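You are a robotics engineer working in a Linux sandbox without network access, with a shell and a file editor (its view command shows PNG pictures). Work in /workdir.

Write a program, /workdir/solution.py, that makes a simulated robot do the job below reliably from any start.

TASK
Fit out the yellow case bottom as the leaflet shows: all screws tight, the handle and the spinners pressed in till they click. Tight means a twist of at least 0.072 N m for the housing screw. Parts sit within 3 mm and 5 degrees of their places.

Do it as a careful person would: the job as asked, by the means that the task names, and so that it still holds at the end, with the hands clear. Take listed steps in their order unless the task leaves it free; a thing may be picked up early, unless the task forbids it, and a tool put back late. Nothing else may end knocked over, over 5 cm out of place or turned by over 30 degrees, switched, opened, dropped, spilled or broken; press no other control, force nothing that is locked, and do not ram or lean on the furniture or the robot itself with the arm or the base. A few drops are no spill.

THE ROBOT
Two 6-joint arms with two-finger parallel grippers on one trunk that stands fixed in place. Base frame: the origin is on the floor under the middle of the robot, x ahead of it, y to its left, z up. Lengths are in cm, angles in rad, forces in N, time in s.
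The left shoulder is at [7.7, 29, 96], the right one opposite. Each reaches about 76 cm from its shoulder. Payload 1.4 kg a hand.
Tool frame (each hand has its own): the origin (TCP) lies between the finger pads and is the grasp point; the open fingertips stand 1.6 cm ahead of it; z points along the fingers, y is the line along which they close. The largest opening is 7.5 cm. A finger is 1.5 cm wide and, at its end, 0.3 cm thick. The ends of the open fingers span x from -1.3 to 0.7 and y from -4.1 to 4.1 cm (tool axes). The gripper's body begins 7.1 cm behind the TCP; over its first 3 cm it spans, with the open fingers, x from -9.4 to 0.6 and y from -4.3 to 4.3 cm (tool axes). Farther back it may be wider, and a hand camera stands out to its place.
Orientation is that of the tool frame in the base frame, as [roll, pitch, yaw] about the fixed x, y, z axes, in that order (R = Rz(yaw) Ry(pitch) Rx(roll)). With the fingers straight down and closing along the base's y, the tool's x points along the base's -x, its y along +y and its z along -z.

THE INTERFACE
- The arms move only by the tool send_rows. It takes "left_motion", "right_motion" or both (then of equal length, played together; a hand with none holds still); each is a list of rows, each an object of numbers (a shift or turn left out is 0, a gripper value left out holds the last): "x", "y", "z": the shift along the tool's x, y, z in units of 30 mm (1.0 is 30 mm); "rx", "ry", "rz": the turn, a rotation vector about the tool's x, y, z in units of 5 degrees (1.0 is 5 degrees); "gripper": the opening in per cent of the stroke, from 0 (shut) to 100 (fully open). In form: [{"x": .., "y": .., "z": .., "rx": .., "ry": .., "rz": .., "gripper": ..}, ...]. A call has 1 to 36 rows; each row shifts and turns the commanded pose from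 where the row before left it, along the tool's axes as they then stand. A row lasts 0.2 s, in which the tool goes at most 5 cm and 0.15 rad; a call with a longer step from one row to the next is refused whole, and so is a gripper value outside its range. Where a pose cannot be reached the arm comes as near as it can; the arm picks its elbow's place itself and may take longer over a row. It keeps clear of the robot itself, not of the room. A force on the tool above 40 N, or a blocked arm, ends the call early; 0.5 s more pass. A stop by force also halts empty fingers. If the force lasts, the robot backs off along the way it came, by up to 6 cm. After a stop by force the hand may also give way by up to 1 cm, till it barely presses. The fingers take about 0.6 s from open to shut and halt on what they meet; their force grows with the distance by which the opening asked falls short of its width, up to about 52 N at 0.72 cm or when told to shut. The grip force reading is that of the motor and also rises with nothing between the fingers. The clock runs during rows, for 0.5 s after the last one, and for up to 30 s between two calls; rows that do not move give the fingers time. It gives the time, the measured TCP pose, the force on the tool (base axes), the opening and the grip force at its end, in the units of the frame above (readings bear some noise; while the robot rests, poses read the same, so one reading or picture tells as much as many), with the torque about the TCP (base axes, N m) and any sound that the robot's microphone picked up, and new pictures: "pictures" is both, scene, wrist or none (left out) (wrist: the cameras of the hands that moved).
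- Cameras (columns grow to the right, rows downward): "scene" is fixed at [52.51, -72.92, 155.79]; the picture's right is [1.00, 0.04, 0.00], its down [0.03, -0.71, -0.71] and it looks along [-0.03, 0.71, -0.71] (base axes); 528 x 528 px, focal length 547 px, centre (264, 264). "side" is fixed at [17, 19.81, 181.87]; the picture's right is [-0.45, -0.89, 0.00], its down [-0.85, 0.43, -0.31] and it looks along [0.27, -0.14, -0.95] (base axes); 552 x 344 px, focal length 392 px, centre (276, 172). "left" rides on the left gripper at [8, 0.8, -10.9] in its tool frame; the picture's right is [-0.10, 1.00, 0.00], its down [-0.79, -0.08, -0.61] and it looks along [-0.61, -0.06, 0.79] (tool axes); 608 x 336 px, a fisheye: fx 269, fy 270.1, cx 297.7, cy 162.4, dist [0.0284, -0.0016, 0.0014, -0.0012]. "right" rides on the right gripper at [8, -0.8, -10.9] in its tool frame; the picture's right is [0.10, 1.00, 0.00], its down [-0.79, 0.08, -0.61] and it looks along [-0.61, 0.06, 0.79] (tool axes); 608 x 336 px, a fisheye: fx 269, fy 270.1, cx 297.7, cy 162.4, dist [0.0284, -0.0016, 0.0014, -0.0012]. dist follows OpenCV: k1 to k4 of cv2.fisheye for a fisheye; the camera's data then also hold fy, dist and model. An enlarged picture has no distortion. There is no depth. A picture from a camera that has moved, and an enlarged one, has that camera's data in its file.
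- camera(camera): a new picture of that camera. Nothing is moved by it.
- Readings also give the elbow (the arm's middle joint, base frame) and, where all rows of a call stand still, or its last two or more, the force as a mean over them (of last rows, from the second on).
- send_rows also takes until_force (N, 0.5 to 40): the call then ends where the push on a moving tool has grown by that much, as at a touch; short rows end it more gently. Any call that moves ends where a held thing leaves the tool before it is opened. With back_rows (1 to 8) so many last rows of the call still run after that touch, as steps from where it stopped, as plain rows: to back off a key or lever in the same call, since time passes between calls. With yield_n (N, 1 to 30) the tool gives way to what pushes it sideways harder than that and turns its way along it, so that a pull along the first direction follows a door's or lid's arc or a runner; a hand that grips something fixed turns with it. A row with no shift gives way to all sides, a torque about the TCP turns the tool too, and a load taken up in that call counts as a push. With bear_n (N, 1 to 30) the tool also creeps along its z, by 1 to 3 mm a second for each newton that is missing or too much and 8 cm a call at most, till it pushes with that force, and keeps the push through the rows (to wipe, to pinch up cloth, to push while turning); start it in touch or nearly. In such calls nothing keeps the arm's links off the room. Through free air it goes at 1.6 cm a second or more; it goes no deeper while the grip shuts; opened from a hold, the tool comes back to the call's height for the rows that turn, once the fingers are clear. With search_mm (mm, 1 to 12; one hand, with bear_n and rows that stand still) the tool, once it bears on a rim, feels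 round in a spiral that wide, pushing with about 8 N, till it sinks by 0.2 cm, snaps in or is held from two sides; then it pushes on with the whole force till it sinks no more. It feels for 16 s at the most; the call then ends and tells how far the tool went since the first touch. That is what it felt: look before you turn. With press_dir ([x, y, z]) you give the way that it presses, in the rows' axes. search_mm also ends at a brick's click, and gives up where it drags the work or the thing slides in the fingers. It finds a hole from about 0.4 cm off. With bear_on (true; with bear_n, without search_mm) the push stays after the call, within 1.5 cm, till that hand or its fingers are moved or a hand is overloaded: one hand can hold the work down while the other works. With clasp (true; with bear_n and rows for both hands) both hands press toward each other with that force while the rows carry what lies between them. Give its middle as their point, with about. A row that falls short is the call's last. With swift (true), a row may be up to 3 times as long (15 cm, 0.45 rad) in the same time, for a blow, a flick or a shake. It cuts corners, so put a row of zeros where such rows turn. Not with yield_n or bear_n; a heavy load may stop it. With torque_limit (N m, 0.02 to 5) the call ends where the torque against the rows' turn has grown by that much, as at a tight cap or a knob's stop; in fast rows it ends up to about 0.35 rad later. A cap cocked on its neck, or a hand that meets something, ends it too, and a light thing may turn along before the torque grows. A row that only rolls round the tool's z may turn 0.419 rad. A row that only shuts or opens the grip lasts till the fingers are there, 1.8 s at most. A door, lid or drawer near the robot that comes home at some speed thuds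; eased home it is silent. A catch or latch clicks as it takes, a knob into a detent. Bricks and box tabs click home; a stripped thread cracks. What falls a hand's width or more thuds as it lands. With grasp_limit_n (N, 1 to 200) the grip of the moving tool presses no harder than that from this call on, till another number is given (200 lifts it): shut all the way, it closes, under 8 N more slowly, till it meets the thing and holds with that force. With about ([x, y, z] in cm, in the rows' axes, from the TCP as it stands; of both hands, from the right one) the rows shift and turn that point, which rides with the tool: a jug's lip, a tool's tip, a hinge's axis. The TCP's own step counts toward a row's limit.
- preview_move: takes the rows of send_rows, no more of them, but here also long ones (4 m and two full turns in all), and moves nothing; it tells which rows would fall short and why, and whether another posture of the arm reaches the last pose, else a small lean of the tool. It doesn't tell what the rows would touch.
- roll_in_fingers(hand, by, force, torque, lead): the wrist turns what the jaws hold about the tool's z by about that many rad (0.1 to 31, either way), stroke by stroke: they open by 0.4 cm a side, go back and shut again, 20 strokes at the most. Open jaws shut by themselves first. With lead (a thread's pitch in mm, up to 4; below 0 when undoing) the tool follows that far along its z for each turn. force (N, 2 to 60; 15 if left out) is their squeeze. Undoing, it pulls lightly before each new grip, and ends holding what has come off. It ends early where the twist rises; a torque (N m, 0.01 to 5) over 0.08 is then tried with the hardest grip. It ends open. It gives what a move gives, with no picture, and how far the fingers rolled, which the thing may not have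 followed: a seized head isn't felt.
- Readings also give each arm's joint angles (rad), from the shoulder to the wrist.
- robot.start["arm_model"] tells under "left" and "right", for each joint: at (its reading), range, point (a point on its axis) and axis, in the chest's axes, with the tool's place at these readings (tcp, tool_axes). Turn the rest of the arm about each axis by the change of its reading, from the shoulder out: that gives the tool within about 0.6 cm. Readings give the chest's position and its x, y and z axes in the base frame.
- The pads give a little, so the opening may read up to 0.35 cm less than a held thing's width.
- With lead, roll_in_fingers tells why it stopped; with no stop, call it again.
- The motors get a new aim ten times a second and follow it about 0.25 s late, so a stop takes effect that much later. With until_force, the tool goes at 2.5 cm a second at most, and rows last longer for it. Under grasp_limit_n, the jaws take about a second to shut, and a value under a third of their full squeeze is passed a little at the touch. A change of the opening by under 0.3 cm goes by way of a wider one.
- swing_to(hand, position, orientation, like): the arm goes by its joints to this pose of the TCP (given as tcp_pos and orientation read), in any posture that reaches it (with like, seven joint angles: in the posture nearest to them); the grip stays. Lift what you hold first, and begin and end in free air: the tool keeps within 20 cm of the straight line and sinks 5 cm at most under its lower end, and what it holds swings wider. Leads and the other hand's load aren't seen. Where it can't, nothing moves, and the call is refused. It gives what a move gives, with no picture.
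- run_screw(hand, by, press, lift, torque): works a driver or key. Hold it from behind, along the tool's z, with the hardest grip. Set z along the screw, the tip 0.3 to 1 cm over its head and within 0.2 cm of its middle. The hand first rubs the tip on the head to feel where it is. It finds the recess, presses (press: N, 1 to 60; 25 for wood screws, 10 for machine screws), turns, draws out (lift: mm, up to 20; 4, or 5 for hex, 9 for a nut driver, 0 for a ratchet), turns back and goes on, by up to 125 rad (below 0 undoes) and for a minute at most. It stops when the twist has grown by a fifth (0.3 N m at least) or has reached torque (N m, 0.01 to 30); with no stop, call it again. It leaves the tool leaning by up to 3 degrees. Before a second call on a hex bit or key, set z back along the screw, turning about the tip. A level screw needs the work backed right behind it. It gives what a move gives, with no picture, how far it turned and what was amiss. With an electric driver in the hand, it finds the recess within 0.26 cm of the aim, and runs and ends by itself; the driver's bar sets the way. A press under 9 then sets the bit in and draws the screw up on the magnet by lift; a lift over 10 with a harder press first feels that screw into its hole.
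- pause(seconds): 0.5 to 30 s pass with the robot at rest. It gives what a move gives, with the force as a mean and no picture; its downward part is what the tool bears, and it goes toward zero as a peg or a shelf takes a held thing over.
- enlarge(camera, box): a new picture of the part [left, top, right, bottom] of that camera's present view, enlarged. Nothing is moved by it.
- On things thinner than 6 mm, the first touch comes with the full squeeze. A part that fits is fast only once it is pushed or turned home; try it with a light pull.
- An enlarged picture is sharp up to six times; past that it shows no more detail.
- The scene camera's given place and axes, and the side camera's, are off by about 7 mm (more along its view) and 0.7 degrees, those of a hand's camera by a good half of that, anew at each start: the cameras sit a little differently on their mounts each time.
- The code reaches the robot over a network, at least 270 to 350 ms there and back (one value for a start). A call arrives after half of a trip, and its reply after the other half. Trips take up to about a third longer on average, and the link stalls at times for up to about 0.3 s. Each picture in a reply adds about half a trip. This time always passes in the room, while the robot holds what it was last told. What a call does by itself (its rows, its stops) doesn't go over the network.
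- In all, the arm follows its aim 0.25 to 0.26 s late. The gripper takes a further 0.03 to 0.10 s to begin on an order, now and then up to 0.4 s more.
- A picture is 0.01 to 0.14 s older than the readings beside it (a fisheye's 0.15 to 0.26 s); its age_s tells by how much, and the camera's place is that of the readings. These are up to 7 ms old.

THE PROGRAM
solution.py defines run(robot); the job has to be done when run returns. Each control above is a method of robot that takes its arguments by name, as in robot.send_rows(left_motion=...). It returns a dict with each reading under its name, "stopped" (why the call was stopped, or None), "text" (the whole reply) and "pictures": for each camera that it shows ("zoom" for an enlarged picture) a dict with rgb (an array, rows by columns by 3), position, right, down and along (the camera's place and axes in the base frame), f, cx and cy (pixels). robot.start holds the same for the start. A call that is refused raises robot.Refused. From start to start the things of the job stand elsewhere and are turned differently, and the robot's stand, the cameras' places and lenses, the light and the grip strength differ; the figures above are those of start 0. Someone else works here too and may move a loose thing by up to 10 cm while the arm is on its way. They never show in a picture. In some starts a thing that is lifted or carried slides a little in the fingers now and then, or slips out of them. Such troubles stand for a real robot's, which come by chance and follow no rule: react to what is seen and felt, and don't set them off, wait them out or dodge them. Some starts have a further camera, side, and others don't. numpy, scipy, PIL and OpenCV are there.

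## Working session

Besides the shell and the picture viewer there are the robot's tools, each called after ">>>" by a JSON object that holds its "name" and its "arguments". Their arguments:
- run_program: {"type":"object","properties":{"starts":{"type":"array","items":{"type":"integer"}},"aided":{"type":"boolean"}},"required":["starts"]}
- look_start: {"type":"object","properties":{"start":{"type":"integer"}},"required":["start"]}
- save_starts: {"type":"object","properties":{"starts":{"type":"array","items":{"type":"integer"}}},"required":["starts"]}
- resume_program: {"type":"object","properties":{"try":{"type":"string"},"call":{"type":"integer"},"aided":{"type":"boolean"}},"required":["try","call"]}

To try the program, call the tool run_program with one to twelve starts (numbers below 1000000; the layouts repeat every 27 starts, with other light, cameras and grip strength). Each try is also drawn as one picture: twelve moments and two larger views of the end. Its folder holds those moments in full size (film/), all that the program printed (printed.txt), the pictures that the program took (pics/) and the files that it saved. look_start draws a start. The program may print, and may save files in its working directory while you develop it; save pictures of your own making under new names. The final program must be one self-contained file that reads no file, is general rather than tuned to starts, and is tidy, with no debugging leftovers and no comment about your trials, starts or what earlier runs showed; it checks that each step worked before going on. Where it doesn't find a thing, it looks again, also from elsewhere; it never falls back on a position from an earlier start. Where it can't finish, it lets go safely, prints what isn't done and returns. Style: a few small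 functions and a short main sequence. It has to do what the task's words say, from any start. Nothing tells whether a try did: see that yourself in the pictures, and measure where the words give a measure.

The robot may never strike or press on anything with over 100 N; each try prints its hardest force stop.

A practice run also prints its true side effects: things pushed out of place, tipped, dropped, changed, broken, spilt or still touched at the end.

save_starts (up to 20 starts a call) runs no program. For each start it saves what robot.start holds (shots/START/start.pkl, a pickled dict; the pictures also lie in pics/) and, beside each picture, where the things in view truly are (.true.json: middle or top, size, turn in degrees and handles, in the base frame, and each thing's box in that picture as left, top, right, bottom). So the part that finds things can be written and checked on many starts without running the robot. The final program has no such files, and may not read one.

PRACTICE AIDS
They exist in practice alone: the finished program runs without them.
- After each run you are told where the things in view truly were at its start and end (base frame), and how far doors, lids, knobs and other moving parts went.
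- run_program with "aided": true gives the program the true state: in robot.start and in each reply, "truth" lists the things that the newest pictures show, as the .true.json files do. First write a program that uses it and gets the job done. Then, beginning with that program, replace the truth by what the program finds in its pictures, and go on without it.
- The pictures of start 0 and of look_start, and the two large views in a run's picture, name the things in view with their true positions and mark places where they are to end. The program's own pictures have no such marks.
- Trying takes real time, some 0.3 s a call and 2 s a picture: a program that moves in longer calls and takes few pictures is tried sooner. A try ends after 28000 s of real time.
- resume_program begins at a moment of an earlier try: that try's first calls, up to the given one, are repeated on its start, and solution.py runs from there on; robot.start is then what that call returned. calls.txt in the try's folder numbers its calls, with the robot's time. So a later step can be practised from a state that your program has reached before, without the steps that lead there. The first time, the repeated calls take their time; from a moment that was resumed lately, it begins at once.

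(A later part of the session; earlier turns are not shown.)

```bash
cd /workdir && ls && wc -l src/*.py
```

```text
__pycache__
ba1.py
cal0.pkl
dev.py
e1.py
e10.py
e11.py
e12.py
e13.py
e14.py
e15.py
e16.py
e17.py
e18.py
e19.py
e2.py
e20.py
e21.py
e3.py
e4.py
e5.py
e6.py
e7.py
e8.py
e9.py
fake.py
geo.py
kin.py
lib0.py
mk.sh
models0.py
mont.py
off.py
pics
plot.py
runs
shots
solution.py
src
src_v1
src_v2
start0
t1.py
t10.py
t11.py
t12.py
t13.py
t14.py
t15.py
t16.py
t17.py
t18.py
t19.py
t2.py
t20.py
t21.py
t22.py
t23.py
t24.py
t25.py
t26.py
t27.py
t28.py
t29.py
t3.py
t30.py
t31.py
t32.py
t33.py
t34.py
t35.py
t36.py
t37.py
t38.py
t4.py
t5.py
t6.py
t7.py
t8.py
t9.py
tl.py
tools_leaf.py
xdraw.py
xh.py
   73 src/a_head.py
  133 src/b_shapes.py
  241 src/c_vision.py
  215 src/d_arm.py
  234 src/e_bench.py
  101 src/f_plan.py
  144 src/g_act.py
   81 src/h_screw.py
  133 src/i_job.py
 1355 total
```

```bash
cd /workdir && cat src/a_head.py src/b_shapes.py src/c_vision.py
```

```text
import cv2
import numpy as np
from scipy.optimize import least_squares
from scipy.spatial import ConvexHull
from scipy.spatial.transform import Rotation

DEG = np.pi / 180
UP = np.array([0.0, 0.0, 1.0])


# ---------------------------------------------------------------- poses (4 x 4 matrices, cm)

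def pose(shift=(0, 0, 0), turn=(0, 0, 0)):
    T = np.eye(4)
    T[:3, :3] = Rotation.from_rotvec(turn).as_matrix()
    T[:3, 3] = shift
    return T


def frame(axes, origin):
    return pose(origin, Rotation.from_matrix(axes).as_rotvec())


def hand(position, heading, tilt):
    """Tool pose with the fingers down, leaning forward by tilt in the direction of heading."""
    return pose(position, heading * UP) @ pose(turn=(0, np.pi - tilt, 0))


def flat(x=0.0, y=0.0, z=0.0, yaw=0.0):
    return pose((x, y, z), yaw * UP)


def inv(T):
    return np.linalg.inv(T)


def apply(T, points):
    return np.asarray(points, float) @ T[:3, :3].T + T[:3, 3]


def yaw_of(T):
    return np.arctan2(T[1, 0], T[0, 0])


def wrap(angle):
    return (angle + np.pi) % (2 * np.pi) - np.pi


def unit(v):
    return v / (np.linalg.norm(v, axis=-1, keepdims=True) + 1e-12)


def gap(A, B):
    """Shift and turn, in base axes, that take pose A to pose B."""
    return np.r_[B[:3, 3] - A[:3, 3], Rotation.from_matrix(B[:3, :3] @ A[:3, :3].T).as_rotvec()]


def nudged(T, step):
    """Pose T shifted and turned about its own origin, in base axes."""
    out = pose(turn=step[3:]) @ T
    out[:3, 3] = T[:3, 3] + step[:3]
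    return out




def raised(T, height):
    return flat(z=height) @ T


def between(A, B, count):
    """So many poses on the straight way from A to B, the last being B."""
    return np.array([nudged(A, gap(A, B) * (k + 1) / count) for k in range(count)])
# ---------------------------------------------------------------- shapes of the things

DARK, YELLOW, BLUE, LIGHT, WOOD, HUB, STEEL, BLACK = range(8)


class Shape:
    """A union of convex solids, each given as (corner points, tone), with points along its edges."""

    def __init__(self, solids, spacing=0.3):
        self.solids, self.spacing, self.hulls, rows = solids, spacing, [], []
        self.boxes = np.array([(points.min(axis=0), points.max(axis=0)) for points, _ in solids])
        self.low, self.high = self.boxes[:, 0].min(axis=0), self.boxes[:, 1].max(axis=0)
        for points, tone in solids:
            hull = ConvexHull(points)
            middle = (hull.min_bound + hull.max_bound) / 2
            self.hulls.append((np.unique(hull.equations.round(6), axis=0), tone, middle,
                               np.linalg.norm(hull.points - middle, axis=1).max()))
            for i, k in np.argwhere(hull.neighbors > np.arange(len(hull.neighbors))[:, None]):
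                n1, n2 = hull.equations[[i, hull.neighbors[i, k]], :3]
                a, b = hull.points[np.delete(hull.simplices[i], k)]
                length = np.linalg.norm(b - a)
                if n1 @ n2 < 0.9999 and length > 0.03:
                    count = int(np.ceil(length / spacing))
                    rows += [np.r_[a + (b - a) * (j + 0.5) / count, (b - a) / length, n1, n2] for j in range(count)]
        self.points, self.tangents, self.normals1, self.normals2 = np.split(np.array(rows), 4, axis=1)

    def cast(self, eye, rays):
        """Distance, tone and face normal of the first hit of each ray, all in the shape's axes."""
        depth, tones, faces = np.full(len(rays), np.inf), np.full(len(rays), BLUE), np.zeros((len(rays), 3))
        for planes, tone, middle, radius in self.hulls:
            near = np.flatnonzero((middle - eye) @ (middle - eye) - (rays @ (middle - eye)) ** 2 < radius ** 2)
            slope = rays[near] @ planes[:, :3].T + 1e-12
            reach = -(planes[:, :3] @ eye + planes[:, 3]) / slope
            entry = np.where(slope < 0, reach, -np.inf)
            first = entry.max(axis=1)
            hit = (first > 0) & (first < np.where(slope > 0, reach, np.inf).min(axis=1)) & (first < depth[near])
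            depth[near[hit]], tones[near[hit]] = first[hit], tone
            faces[near[hit]] = planes[entry[hit].argmax(axis=1), :3]
        return depth, tones, faces


def box(xs, ys, zs):
    return np.array([(x, y, z) for x in xs for y in ys for z in zs], float)


def lathe(profile, x=0.0, y=0.0, sides=20):
    """Points of a body turned about the vertical through (x, y); the profile lists (radius, z)."""
    angles = np.arange(sides) * 2 * np.pi / sides
    return np.array([(x + r * np.cos(a), y + r * np.sin(a), z) for r, z in profile for a in angles])


def disc(radius, z, x=0.0, y=0.0, sides=20):
    return lathe([(radius, z - 0.02), (radius, z + 0.004)], x, y, sides)


def rounded(xs, ys, zs, radius):
    """Points of a box with rounded edges."""
    core = box(*[(low + radius, high - radius) for low, high in (xs, ys, zs)])
    return (core[:, None] + radius * unit(box(*[(-1, 0, 1)] * 3))).reshape(-1, 3)


def moved(solids, T):
    return [(apply(T, points), tone) for points, tone in solids]


def joined(shapes):
    """One shape out of several, each given with its pose."""
    return Shape([solid for shape, T in shapes for solid in moved(shape.solids, T)], min(shape.spacing for shape, _ in shapes))


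DECK, POCKET_FLOOR, FLANGE, BLOCK, HOLE_X, BORE_X = 4.0, 4.8, 0.47, 2.2, -2.4, 1.45
POCKETS = [flat(end * 11.8, side * 6.2, POCKET_FLOOR, np.pi * (end < 0)) for end in (1, -1) for side in (1, -1)]


def case_solids():
    arc = np.linspace(0, np.pi / 2, 6)
    profile = [(2.0, 0.0)] + [(1.3 + 0.7 * np.cos(a), DECK - 0.7 + 0.7 * np.sin(a)) for a in arc]
    corner = np.array([(15 + r * np.cos(a), 8.5 + r * np.sin(a), z) for r, z in profile for a in arc])
    solids = [(np.concatenate([corner * signs for signs in box((-1, 1), (-1, 1), (1,))]), YELLOW),
              (box((-15, 15), (-10.505, 10.505), (0, 1.1)), DARK), (box((-17.005, 17.005), (-8.5, 8.5), (0, 1.1)), DARK)]
    solids += [(lathe([(0.4, DECK), (0.4, 4.8), (0.3, 4.9)], x, 0, 12), DARK) for x in (-5, 5)]
    wall = [(0.45, 0), (0.45, 0.4), (0.2, 0.4), (0.06, 0.2), (0.06, 0)]
    pocket = [(box((-4.15, 4.15), (-3.25, 3.25), (DECK - POCKET_FLOOR, 0)), YELLOW), (disc(0.27, 0, HOLE_X, 0, 12), DARK)]
    for k in (-1, 1):
        pocket.append((np.array([(k * (3.7 + out), y, z) for out, z in wall for y in (-3.25, 3.25)]), YELLOW))
        pocket.append((np.array([(x, k * (2.8 + out), z) for out, z in wall for x in (-4.15, 4.15)]), YELLOW))
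    return solids + [solid for T in POCKETS for solid in moved(pocket, T)]


def spinner_solids():
    def turned(profile):
        return lathe(profile, sides=28)[:, [0, 2, 1]] + (1.6, 0, 3.6)
    solids = [(lathe([(1.4, 0), (1.4, 0.7)]), DARK), (lathe([(0.45, 0), (0.45, -1.8)], sides=12), STEEL),
              (np.vstack([turned([(1, -0.55), (1, 0.55)]), box((-0.8, 0.8), (-0.55, 0.55), (0.7,))]), DARK)]
    for k in (-1, 1):
        solids += [(turned([(2.3, k * 2.15), (2.44, k * 2.09), (2.5, k * 1.95), (2.5, k * 0.85), (2.44, k * 0.71), (2.3, k * 0.65)]), DARK),
                   (turned([(1.7, k * 2.13), (1.7, k * 2.154)]), HUB), (turned([(0.5, k * 2.13), (0.5, k * 2.158)]), DARK)]
    return solids


def finger_solids():
    """The finger on the tool's +y side, its inner face at y = 0."""
    def section(z, inner, front, back, inset=0.0):
        return [(x, y, z) for x, outer in ((0.6 - inset, front), (-0.78 - 0.72 * (1.6 - z) + inset, back)) for y in (inner, outer)]
    knee = section(-1.25, 0.1, 0.77, 0.6)
    tip = section(1.62, 0.12, 0.24, 0.24, 0.12) + section(1.5, 0.08, 0.3, 0.3) + section(0.85, 0, 0.1, 0.1)
    return [(np.array(tip + knee), DARK), (np.array(knee + section(-5.3, 0.32, 2.43, 1.9)), DARK)]


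CASE, SPINNER = Shape(case_solids()), Shape(spinner_solids())
HOUSING = Shape([(box((-3.7, -0.8), (-2.8, 2.8), (0, FLANGE)), DARK), (box((-0.8, 3.7), (-2.8, 2.8), (0, BLOCK)), DARK),
                 (disc(0.84, BLOCK, BORE_X), BLACK), (disc(0.66, FLANGE, HOLE_X, 0, 16), LIGHT),
                 (disc(0.3, FLANGE + 0.004, HOLE_X, 0, 12), DARK)], 0.2)
HANDLE = Shape([(rounded((-6.2, 6.2), (-1.2, 1.2), (2.3, 3.3), 0.37), DARK)]
               + [(box(xs, (-1.2, 1.2), (0, 2.4)), DARK) for xs in ((-6.2, -3.8), (3.8, 6.2))])
SCREW = Shape([(lathe([(0.45, 0), (0.45, 0.29), (0.36, 0.47)], sides=16), STEEL),
               (lathe([(0.25, 0), (0.25, -1.02), (0.16, -1.14)], sides=12), STEEL)], 0.06)
BUSH = Shape([(lathe([(1.3, 0), (1.3, 0.4)], sides=24), LIGHT), (lathe([(0.8, 0), (0.8, -1.2)]), LIGHT), (disc(0.56, 0.4), STEEL)], 0.15)
SCREW_RACK = Shape([(box((-7.8, 7.8), (-1.6, 1.6), (0, 1.2)), DARK)])
BUSH_RACK = Shape([(box((-7.8, 7.8), (-1.6, 1.6), (0, 1.2)), WOOD)])
SPINNER_RACK = Shape([(box((-6.2, 6.2), (-6.2, 6.2), (0, 2.2)), WOOD)])
DRIVER = Shape([(lathe(profile, sides=12)[:, [2, 0, 1]] + 1.55 * UP, tone) for profile, tone in (
    ([(0.8, -10.2), (1.45, -9.4), (1.6, -7.3)], YELLOW), ([(1.6, -7.3), (1.55, -3.5), (1.15, -1)], DARK),
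    ([(1.15, -1), (1.3, 0.4), (0.9, 1.3)], YELLOW), ([(0.27, 1.3), (0.27, 10.2)], STEEL))])
SCREW_SLOTS, BUSH_SLOTS = ([flat(x, 0, z) for x in (-6, -2, 2, 6)] for z in (1.55, 1.6))
SPINNER_SLOTS = [pose((x, y, 2.25), (0, 2 * DEG, 0)) for x in (-4.5, 4.5) for y in (-4.5, 4.5)]
FINGERS = [Shape([(points * (1, k, 1), tone) for points, tone in finger_solids()], 0.15) for k in (-1, 1)]
PALM = Shape([(box((-9.4, 0.6), (-6.4, 6.4), (-12, -5.3)), DARK)], 20)


def gripper(T, width):
    """The shapes of a gripper at tool pose T, with their poses."""
    return [(finger, T @ flat(y=k * width / 2)) for k, finger in zip((-1, 1), FINGERS)] + [(PALM, T)]
# ---------------------------------------------------------------- seeing

class View:
    """A picture with the pose of its camera, and the other things that may hide what is looked for."""

    def __init__(self, picture, camera, others=()):
        self.camera, self.eye, self.others = camera, camera[:3, 3], list(others)
        self.focal = np.array([picture["f"], picture.get("fy", picture["f"])])
        self.dist = picture.get("dist")
        self.centre = np.array([picture["cx"], picture["cy"]]) - 0.5
        self.rgb = cv2.GaussianBlur(picture["rgb"].astype(np.float32), (0, 0), 0.7)
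        self.size = np.array(self.rgb.shape[1::-1])
        self.tones = tone_maps(self.rgb)

    def project(self, points):
        v = (points - self.eye) @ self.camera[:3, :3]
        if self.dist is None:
            return self.centre + self.focal * v[..., :2] / np.maximum(v[..., 2:], 1e-3)
        side = np.linalg.norm(v[..., :2], axis=-1, keepdims=True) + 1e-9
        angle = np.arctan2(side, v[..., 2:])
        bend = np.polyval([*self.dist[::-1], 1], np.minimum(angle, 1.3) ** 2)
        return self.centre + self.focal * v[..., :2] / side * angle * bend

    def rays(self, pixels):
        v = (pixels - self.centre) / self.focal
        if self.dist is None:
            return unit(np.c_[v, np.ones(len(v))]) @ self.camera[:3, :3].T
        angle = radius = np.linalg.norm(v, axis=1) + 1e-9
        for _ in range(4):
            angle = radius / np.polyval([*self.dist[::-1], 1], angle ** 2)
        return np.c_[v * (np.sin(angle) / radius)[:, None], np.cos(angle)] @ self.camera[:3, :3].T

    def inside(self, pixels):
        ok = np.all((pixels > 3) & (pixels < self.size - 4), axis=-1)
        return ok if self.dist is None else ok & (np.linalg.norm(pixels - self.centre, axis=-1) < 0.47 * self.size[0])

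    def cast(self, things, pixels):
        """Distance, tone, face normal and number of the thing that each pixel should show."""
        rays, count = self.rays(pixels), len(pixels)
        depth, tones, faces, which = np.full(count, np.inf), np.full(count, BLUE), np.zeros((count, 3)), np.full(count, -1)
        for i, (shape, T) in enumerate(things):
            d, tone, face = shape.cast(apply(inv(T), self.eye), rays @ T[:3, :3])
            hit = d < depth
            depth[hit], tones[hit], faces[hit], which[hit] = d[hit], tone[hit], face[hit] @ T[:3, :3].T, i
        return depth, tones, faces, which

    def share_shown(self, shape, T):
        """How much of a shape lies in the picture and in front of the other things."""
        points = apply(T, shape.points[::max(1, len(shape.points) // 150)])
        pixels = self.project(points)
        return np.mean(self.inside(pixels) & (self.cast(self.others, pixels)[0] > np.linalg.norm(points - self.eye, axis=1) - 0.3))


def camera_pose(picture):
    return frame(np.transpose([picture["right"], picture["down"], picture["along"]]), picture["position"])


def sample(image, pixels):
    rows = np.asarray(pixels, np.float32).reshape(-1, pixels.shape[-2], 2)
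    values = cv2.remap(image, rows, None, cv2.INTER_LINEAR, borderMode=cv2.BORDER_REPLICATE)
    return values.reshape(pixels.shape[:-1] + image.shape[2:])


LOOKS = np.array([(1, 0, 0, 0), (0, 1, 0, 0), (0, 0, 1, 0), (0, 0, 0, 1), (0.2, 0.2, 0, 0.6), (0.3, 0, 0.1, 0.6),
                  (0.5, 0, 0, 0.5), (1, 0, 0, 0)])
LEVELS = np.array([1, 3, 3, 4, 3, 3, np.nan, 0])


def tone_maps(rgb):
    """How well each pixel agrees, from 0 to 1, with DARK, YELLOW, BLUE and LIGHT."""
    def ramp(value, low, high):
        return np.clip((value - low) / (high - low), 0, 1)
    value = rgb.max(axis=2)
    bright = value / max(np.percentile(value[::4, ::4], 85), 90)
    warm = (rgb[..., 0] - rgb[..., 2]) / (rgb.sum(axis=2) + 40)
    dark = ramp(bright + 0.8 * np.maximum(warm, -0.5 * warm), 0.6, 0.42)
    yellow, blue = ramp(warm, 0.08, 0.2) * (1 - dark), ramp(-warm, 0.12, 0.22) * (1 - dark)
    return np.dstack([dark, yellow, blue, 1 - dark - yellow - blue]).astype(np.float32)


class Outline:
    """The edge points of a shape that a view should show, and the tones on their two sides."""

    def __init__(self, view, shape, T, limit=900):
        points = apply(T, shape.points)
        toward = view.eye - points
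        face1, face2 = (np.sum(n @ T[:3, :3].T * toward, axis=1) > 0 for n in (shape.normals1, shape.normals2))
        sharp = np.sum(shape.normals1 * shape.normals2, axis=1) < 0.75
        pixels = view.project(points)
        keep = np.flatnonzero(((face1 != face2) | (face1 & sharp)) & view.inside(pixels))
        points, pixels, distance = points[keep], pixels[keep], np.linalg.norm(toward[keep], axis=1)
        across = unit(view.project(points + 0.01 * shape.tangents[keep] @ T[:3, :3].T) - pixels)[:, ::-1] * (1, -1)
        things = [(shape, T)] + view.others
        found = view.cast(things, np.concatenate([pixels - across, pixels + across]))
        depth, tones, faces, which = (np.array(np.split(a, 2)) for a in found)
        slack = 0.05 + 5 * distance / view.focal[0]
        seen = (depth.max(axis=0) > distance - slack) & (depth.min(axis=0) > distance - 0.4 - 2 * slack)
        seen &= np.any((which == 0) & (depth < distance + slack), axis=0)
        seen &= (tones[0] != tones[1]) | (np.sum(faces[0] * faces[1], axis=1) < 0.8) | (np.ptp(np.minimum(depth, 999), axis=0) > 3 * slack)
        index = np.flatnonzero(seen)
        index = index[np.linspace(0, len(index) - 1, min(limit, len(index))).astype(int)]
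        self.view, self.points, self.across, self.tones = view, shape.points[keep][index], across[index], tones[:, index]

    def motion(self, T):
        """Pixels of the points at pose T, and their rates of change with the six parts of a nudge."""
        pixels = self.view.project(apply(T, self.points))
        moved = [self.view.project(apply(nudged(T, 1e-4 * step), self.points)) for step in np.eye(6)]
        return pixels, (np.array(moved) - pixels) * 1e4

    def agreement(self, pixels, width):
        """How well the tones on both sides of the points agree with the picture, for many sets of pixels."""
        marked = np.flatnonzero(self.tones[0] != self.tones[1])
        pixels, across = pixels[..., marked, :], self.across[marked]
        signs = (LOOKS[self.tones[1, marked]] - LOOKS[self.tones[0, marked]]) / 2
        maps = cv2.GaussianBlur(self.view.tones, (0, 0), width / 2)
        step = sample(maps, pixels + width * across) - sample(maps, pixels - width * across)
        return np.sum(step * signs, axis=(-1, -2)) / max(len(marked), 1)

    def offsets(self, pixels, reach):
        """For each point, how far off the best edge of the picture lies and how clear that edge is."""
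        steps = np.arange(-reach - 1.5, reach + 1.6, 0.5)
        along = self.across[:, None, ::-1] * (1, -1)
        line = pixels[:, None] + steps[:, None] * self.across[:, None]
        profile = sum(sample(self.view.rgb, line + k * along) for k in (-1, 0, 1)) / 3
        slope = profile[:, 4:] - profile[:, :-4]
        size = np.linalg.norm(slope, axis=2)
        lighter = np.nan_to_num(LEVELS[self.tones[1]] - LEVELS[self.tones[0]]) * (self.tones.min(axis=0) != BLUE)
        warmer = (1.0 * (self.tones[1] == YELLOW) - (self.tones[0] == YELLOW))
        wrong = np.where((warmer != 0)[:, None], warmer[:, None] * (slope[..., 0] - slope[..., 2]), lighter[:, None] * slope.sum(axis=2)) < 0
        contrast = size / (np.linalg.norm(profile[:, 2:-2], axis=2) + 30)
        typical = np.where(self.tones[0] != self.tones[1], 0.35, 0.08)[:, None]
        peak = (size[:, 1:-1] >= size[:, :-2]) & (size[:, 1:-1] > size[:, 2:]) & ~wrong[:, 1:-1]
        clear = peak * (contrast ** 2 / (contrast ** 2 + typical ** 2))[:, 1:-1]
        best = np.argmax(clear * np.exp(-0.7 * (steps[3:-3] / reach) ** 2), axis=1)
        rows = np.arange(len(best))
        before, at, after = (size[rows, best + k] for k in range(3))
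        shift = np.clip(0.25 * (after - before) / np.maximum(2 * at - before - after, 1e-6), -0.25, 0.25)
        return steps[3:-3][best] + shift, clear[rows, best]


def rough_fit(outline, T, spread):
    """Search the poses within the given spread of T for the one whose tones agree best with the picture."""
    pixels, rates = outline.motion(T)
    draws = np.random.default_rng(0).standard_normal((600, 6))
    best, root = np.zeros(6), np.eye(6)
    rates = (spread.T @ rates.reshape(6, -1))
    for _ in range(7):
        trials = best + draws @ root.T
        moves = (trials @ rates).reshape(len(trials), -1, 2)
        width = np.clip(0.35 * np.median(moves.std(axis=0)), 1.5, 10)
        score = outline.agreement(pixels + moves, width) - 0.003 * np.sum(trials ** 2, axis=1)
        elite = trials[np.argsort(-score)[:25]]
        best, root = elite.mean(axis=0), np.linalg.cholesky(1.3 * np.cov(elite.T) + 0.1 * root @ root.T)
    return nudged(T, spread @ best)


def fine_fit(outlines, T, prior, spread, reaches):
    """Pull the outlines onto the pictures' edges. Gives the pose, the share of points that match, and the covariance."""
    stiff = np.linalg.inv(spread @ spread.T)
    for reach in reaches:
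        rows, offsets, clears = [], [], []
        for outline in outlines:
            pixels, rates = outline.motion(T)
            offset, clear = outline.offsets(pixels, reach)
            rows.append(np.sum(rates * outline.across, axis=2).T)
            offsets.append(offset)
            clears.append(clear)
        A, b, clear, step = np.concatenate(rows), np.concatenate(offsets), np.concatenate(clears), np.zeros(6)
        for scale in (1.0, 0.6, 0.4, 0.3):
            weight = 0.5 * clear / (1 + ((b - A @ step) / (scale * reach)) ** 2) ** 2
            H = stiff + A.T @ (weight[:, None] * A)
            step = np.linalg.solve(H, stiff @ gap(T, prior) + A.T @ (weight * b))
        T = nudged(T, step)
    return T, np.mean((clear > 0.3) & (np.abs(b - A @ step) < 1.2)), np.linalg.inv(H)


def fit(views, shape, prior, spread, start=None, first="rough"):
    """Pose of a shape near the prior pose; spread maps six unit deviations to a nudge."""
    T = prior if start is None else start
    for stage in (first, (5, 4, 3), (2.5, 2, 2, 2)):
        outlines = [o for o in (Outline(v, shape, T, 300 if stage is first else 900) for v in views) if len(o.points) > 12]
        if not outlines:
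            return prior, 0.0, spread @ spread.T
        if stage == "rough":
            T = rough_fit(outlines[0], T, spread)
        else:
            T, match, covariance = fine_fit(outlines, T, prior, spread, stage)
    return T, match, covariance


def best_fit(views, shape, prior, spread, enough=0.8, tries=6):
    """Like fit, but from further first guesses for as long as the outline matches poorly."""
    best, draws = fit(views, shape, prior, spread), np.random.default_rng(1)
    for k in range(tries):
        if best[1] < enough:
            vague = spread @ np.linalg.eigh(inv(spread) @ best[2] @ inv(spread).T)[1][:, -1]
            start, first = [(prior, (16, 12, 9, 7)), (nudged(best[0], 0.7 * vague), (12, 9, 7)), (nudged(best[0], -0.7 * vague), (12, 9, 7)),
                            (nudged(prior, spread @ draws.standard_normal(6) * 0.7), "rough")][min(k, 3)]
            best = max(best, fit(views, shape, prior, spread, start, first), key=lambda found: found[1])
    return best


def loose(shift, turn, rise=None, lean=None):
    """Spread of a pose: level shift, turn about the vertical, and, if they differ, height and lean."""
    rise, lean = shift if rise is None else rise, turn if lean is None else lean
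    return np.diag([shift, shift, rise, lean * DEG, lean * DEG, turn * DEG])


def seen_from(eye, T, shift, turn):
    """Spread of a pose that comes from the camera itself being off."""
    spread = loose(shift, turn)
    spread[:3, 3:] = turn * DEG * np.cross(np.eye(3), T[:3, 3] - eye).T
    return spread


def scan(view, shape, rest, middle, radius, count):
    """Likely poses of a shape that lies like the pose rest, but anywhere round middle and at any heading."""
    corners = apply(rest, box(*zip(shape.low, shape.high)))
    low, high = corners.min(axis=0), corners.max(axis=0)
    margin = 0.5 + 0.06 * (high - low).max()
    grid = box(*[np.linspace(low[k] - margin, high[k] + margin, 13) for k in (0, 1)], (high[2] + 1,))
    eye = rest[:3, 3] + 1000 * UP
    depth, tones, _ = shape.cast(apply(inv(rest), eye), unit(grid - eye) @ rest[:3, :3])
    on = np.isfinite(depth)
    points = np.c_[grid[:, :2], np.where(on, eye[2] - depth, low[2])] - rest[:3, 3]
    weights = np.where(on[:, None], LOOKS[tones] / on.sum(), (1 - LOOKS[tones[on]].mean(axis=0)) / (~on).sum())
    step = margin / 1.5
    spots = box(*[np.arange(c - radius, c + radius, step) for c in middle[:2]], (rest[2, 3],))
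    pixels = view.project(spots + (high[2] - rest[2, 3]) / 2 * UP)
    keep = view.inside(pixels) & (sample(view.tones, pixels[None])[0, :, BLUE] < 0.6) & (view.cast(view.others, pixels)[3] < 0)
    spots, yaws, maps = spots[keep], np.arange(0, 360, 12) * DEG, cv2.GaussianBlur(view.tones, (0, 0), 1.5)
    if not len(spots):
        return []
    scores = np.array([np.sum(sample(maps, view.project(spots[:, None] + apply(flat(yaw=yaw), points))) * weights, axis=(1, 2))
                       for yaw in yaws])
    found = []
    while len(found) < count and scores.max() > 1.2:
        k, i = np.unravel_index(scores.argmax(), scores.shape)
        found.append(nudged(rest, np.r_[spots[i] - rest[:3, 3], yaws[k] * UP]))
        scores[np.ix_(np.abs(wrap(yaws - yaws[k])) < 0.7, np.linalg.norm(spots - spots[i], axis=1) < 3 * margin)] = 0
    return found
```

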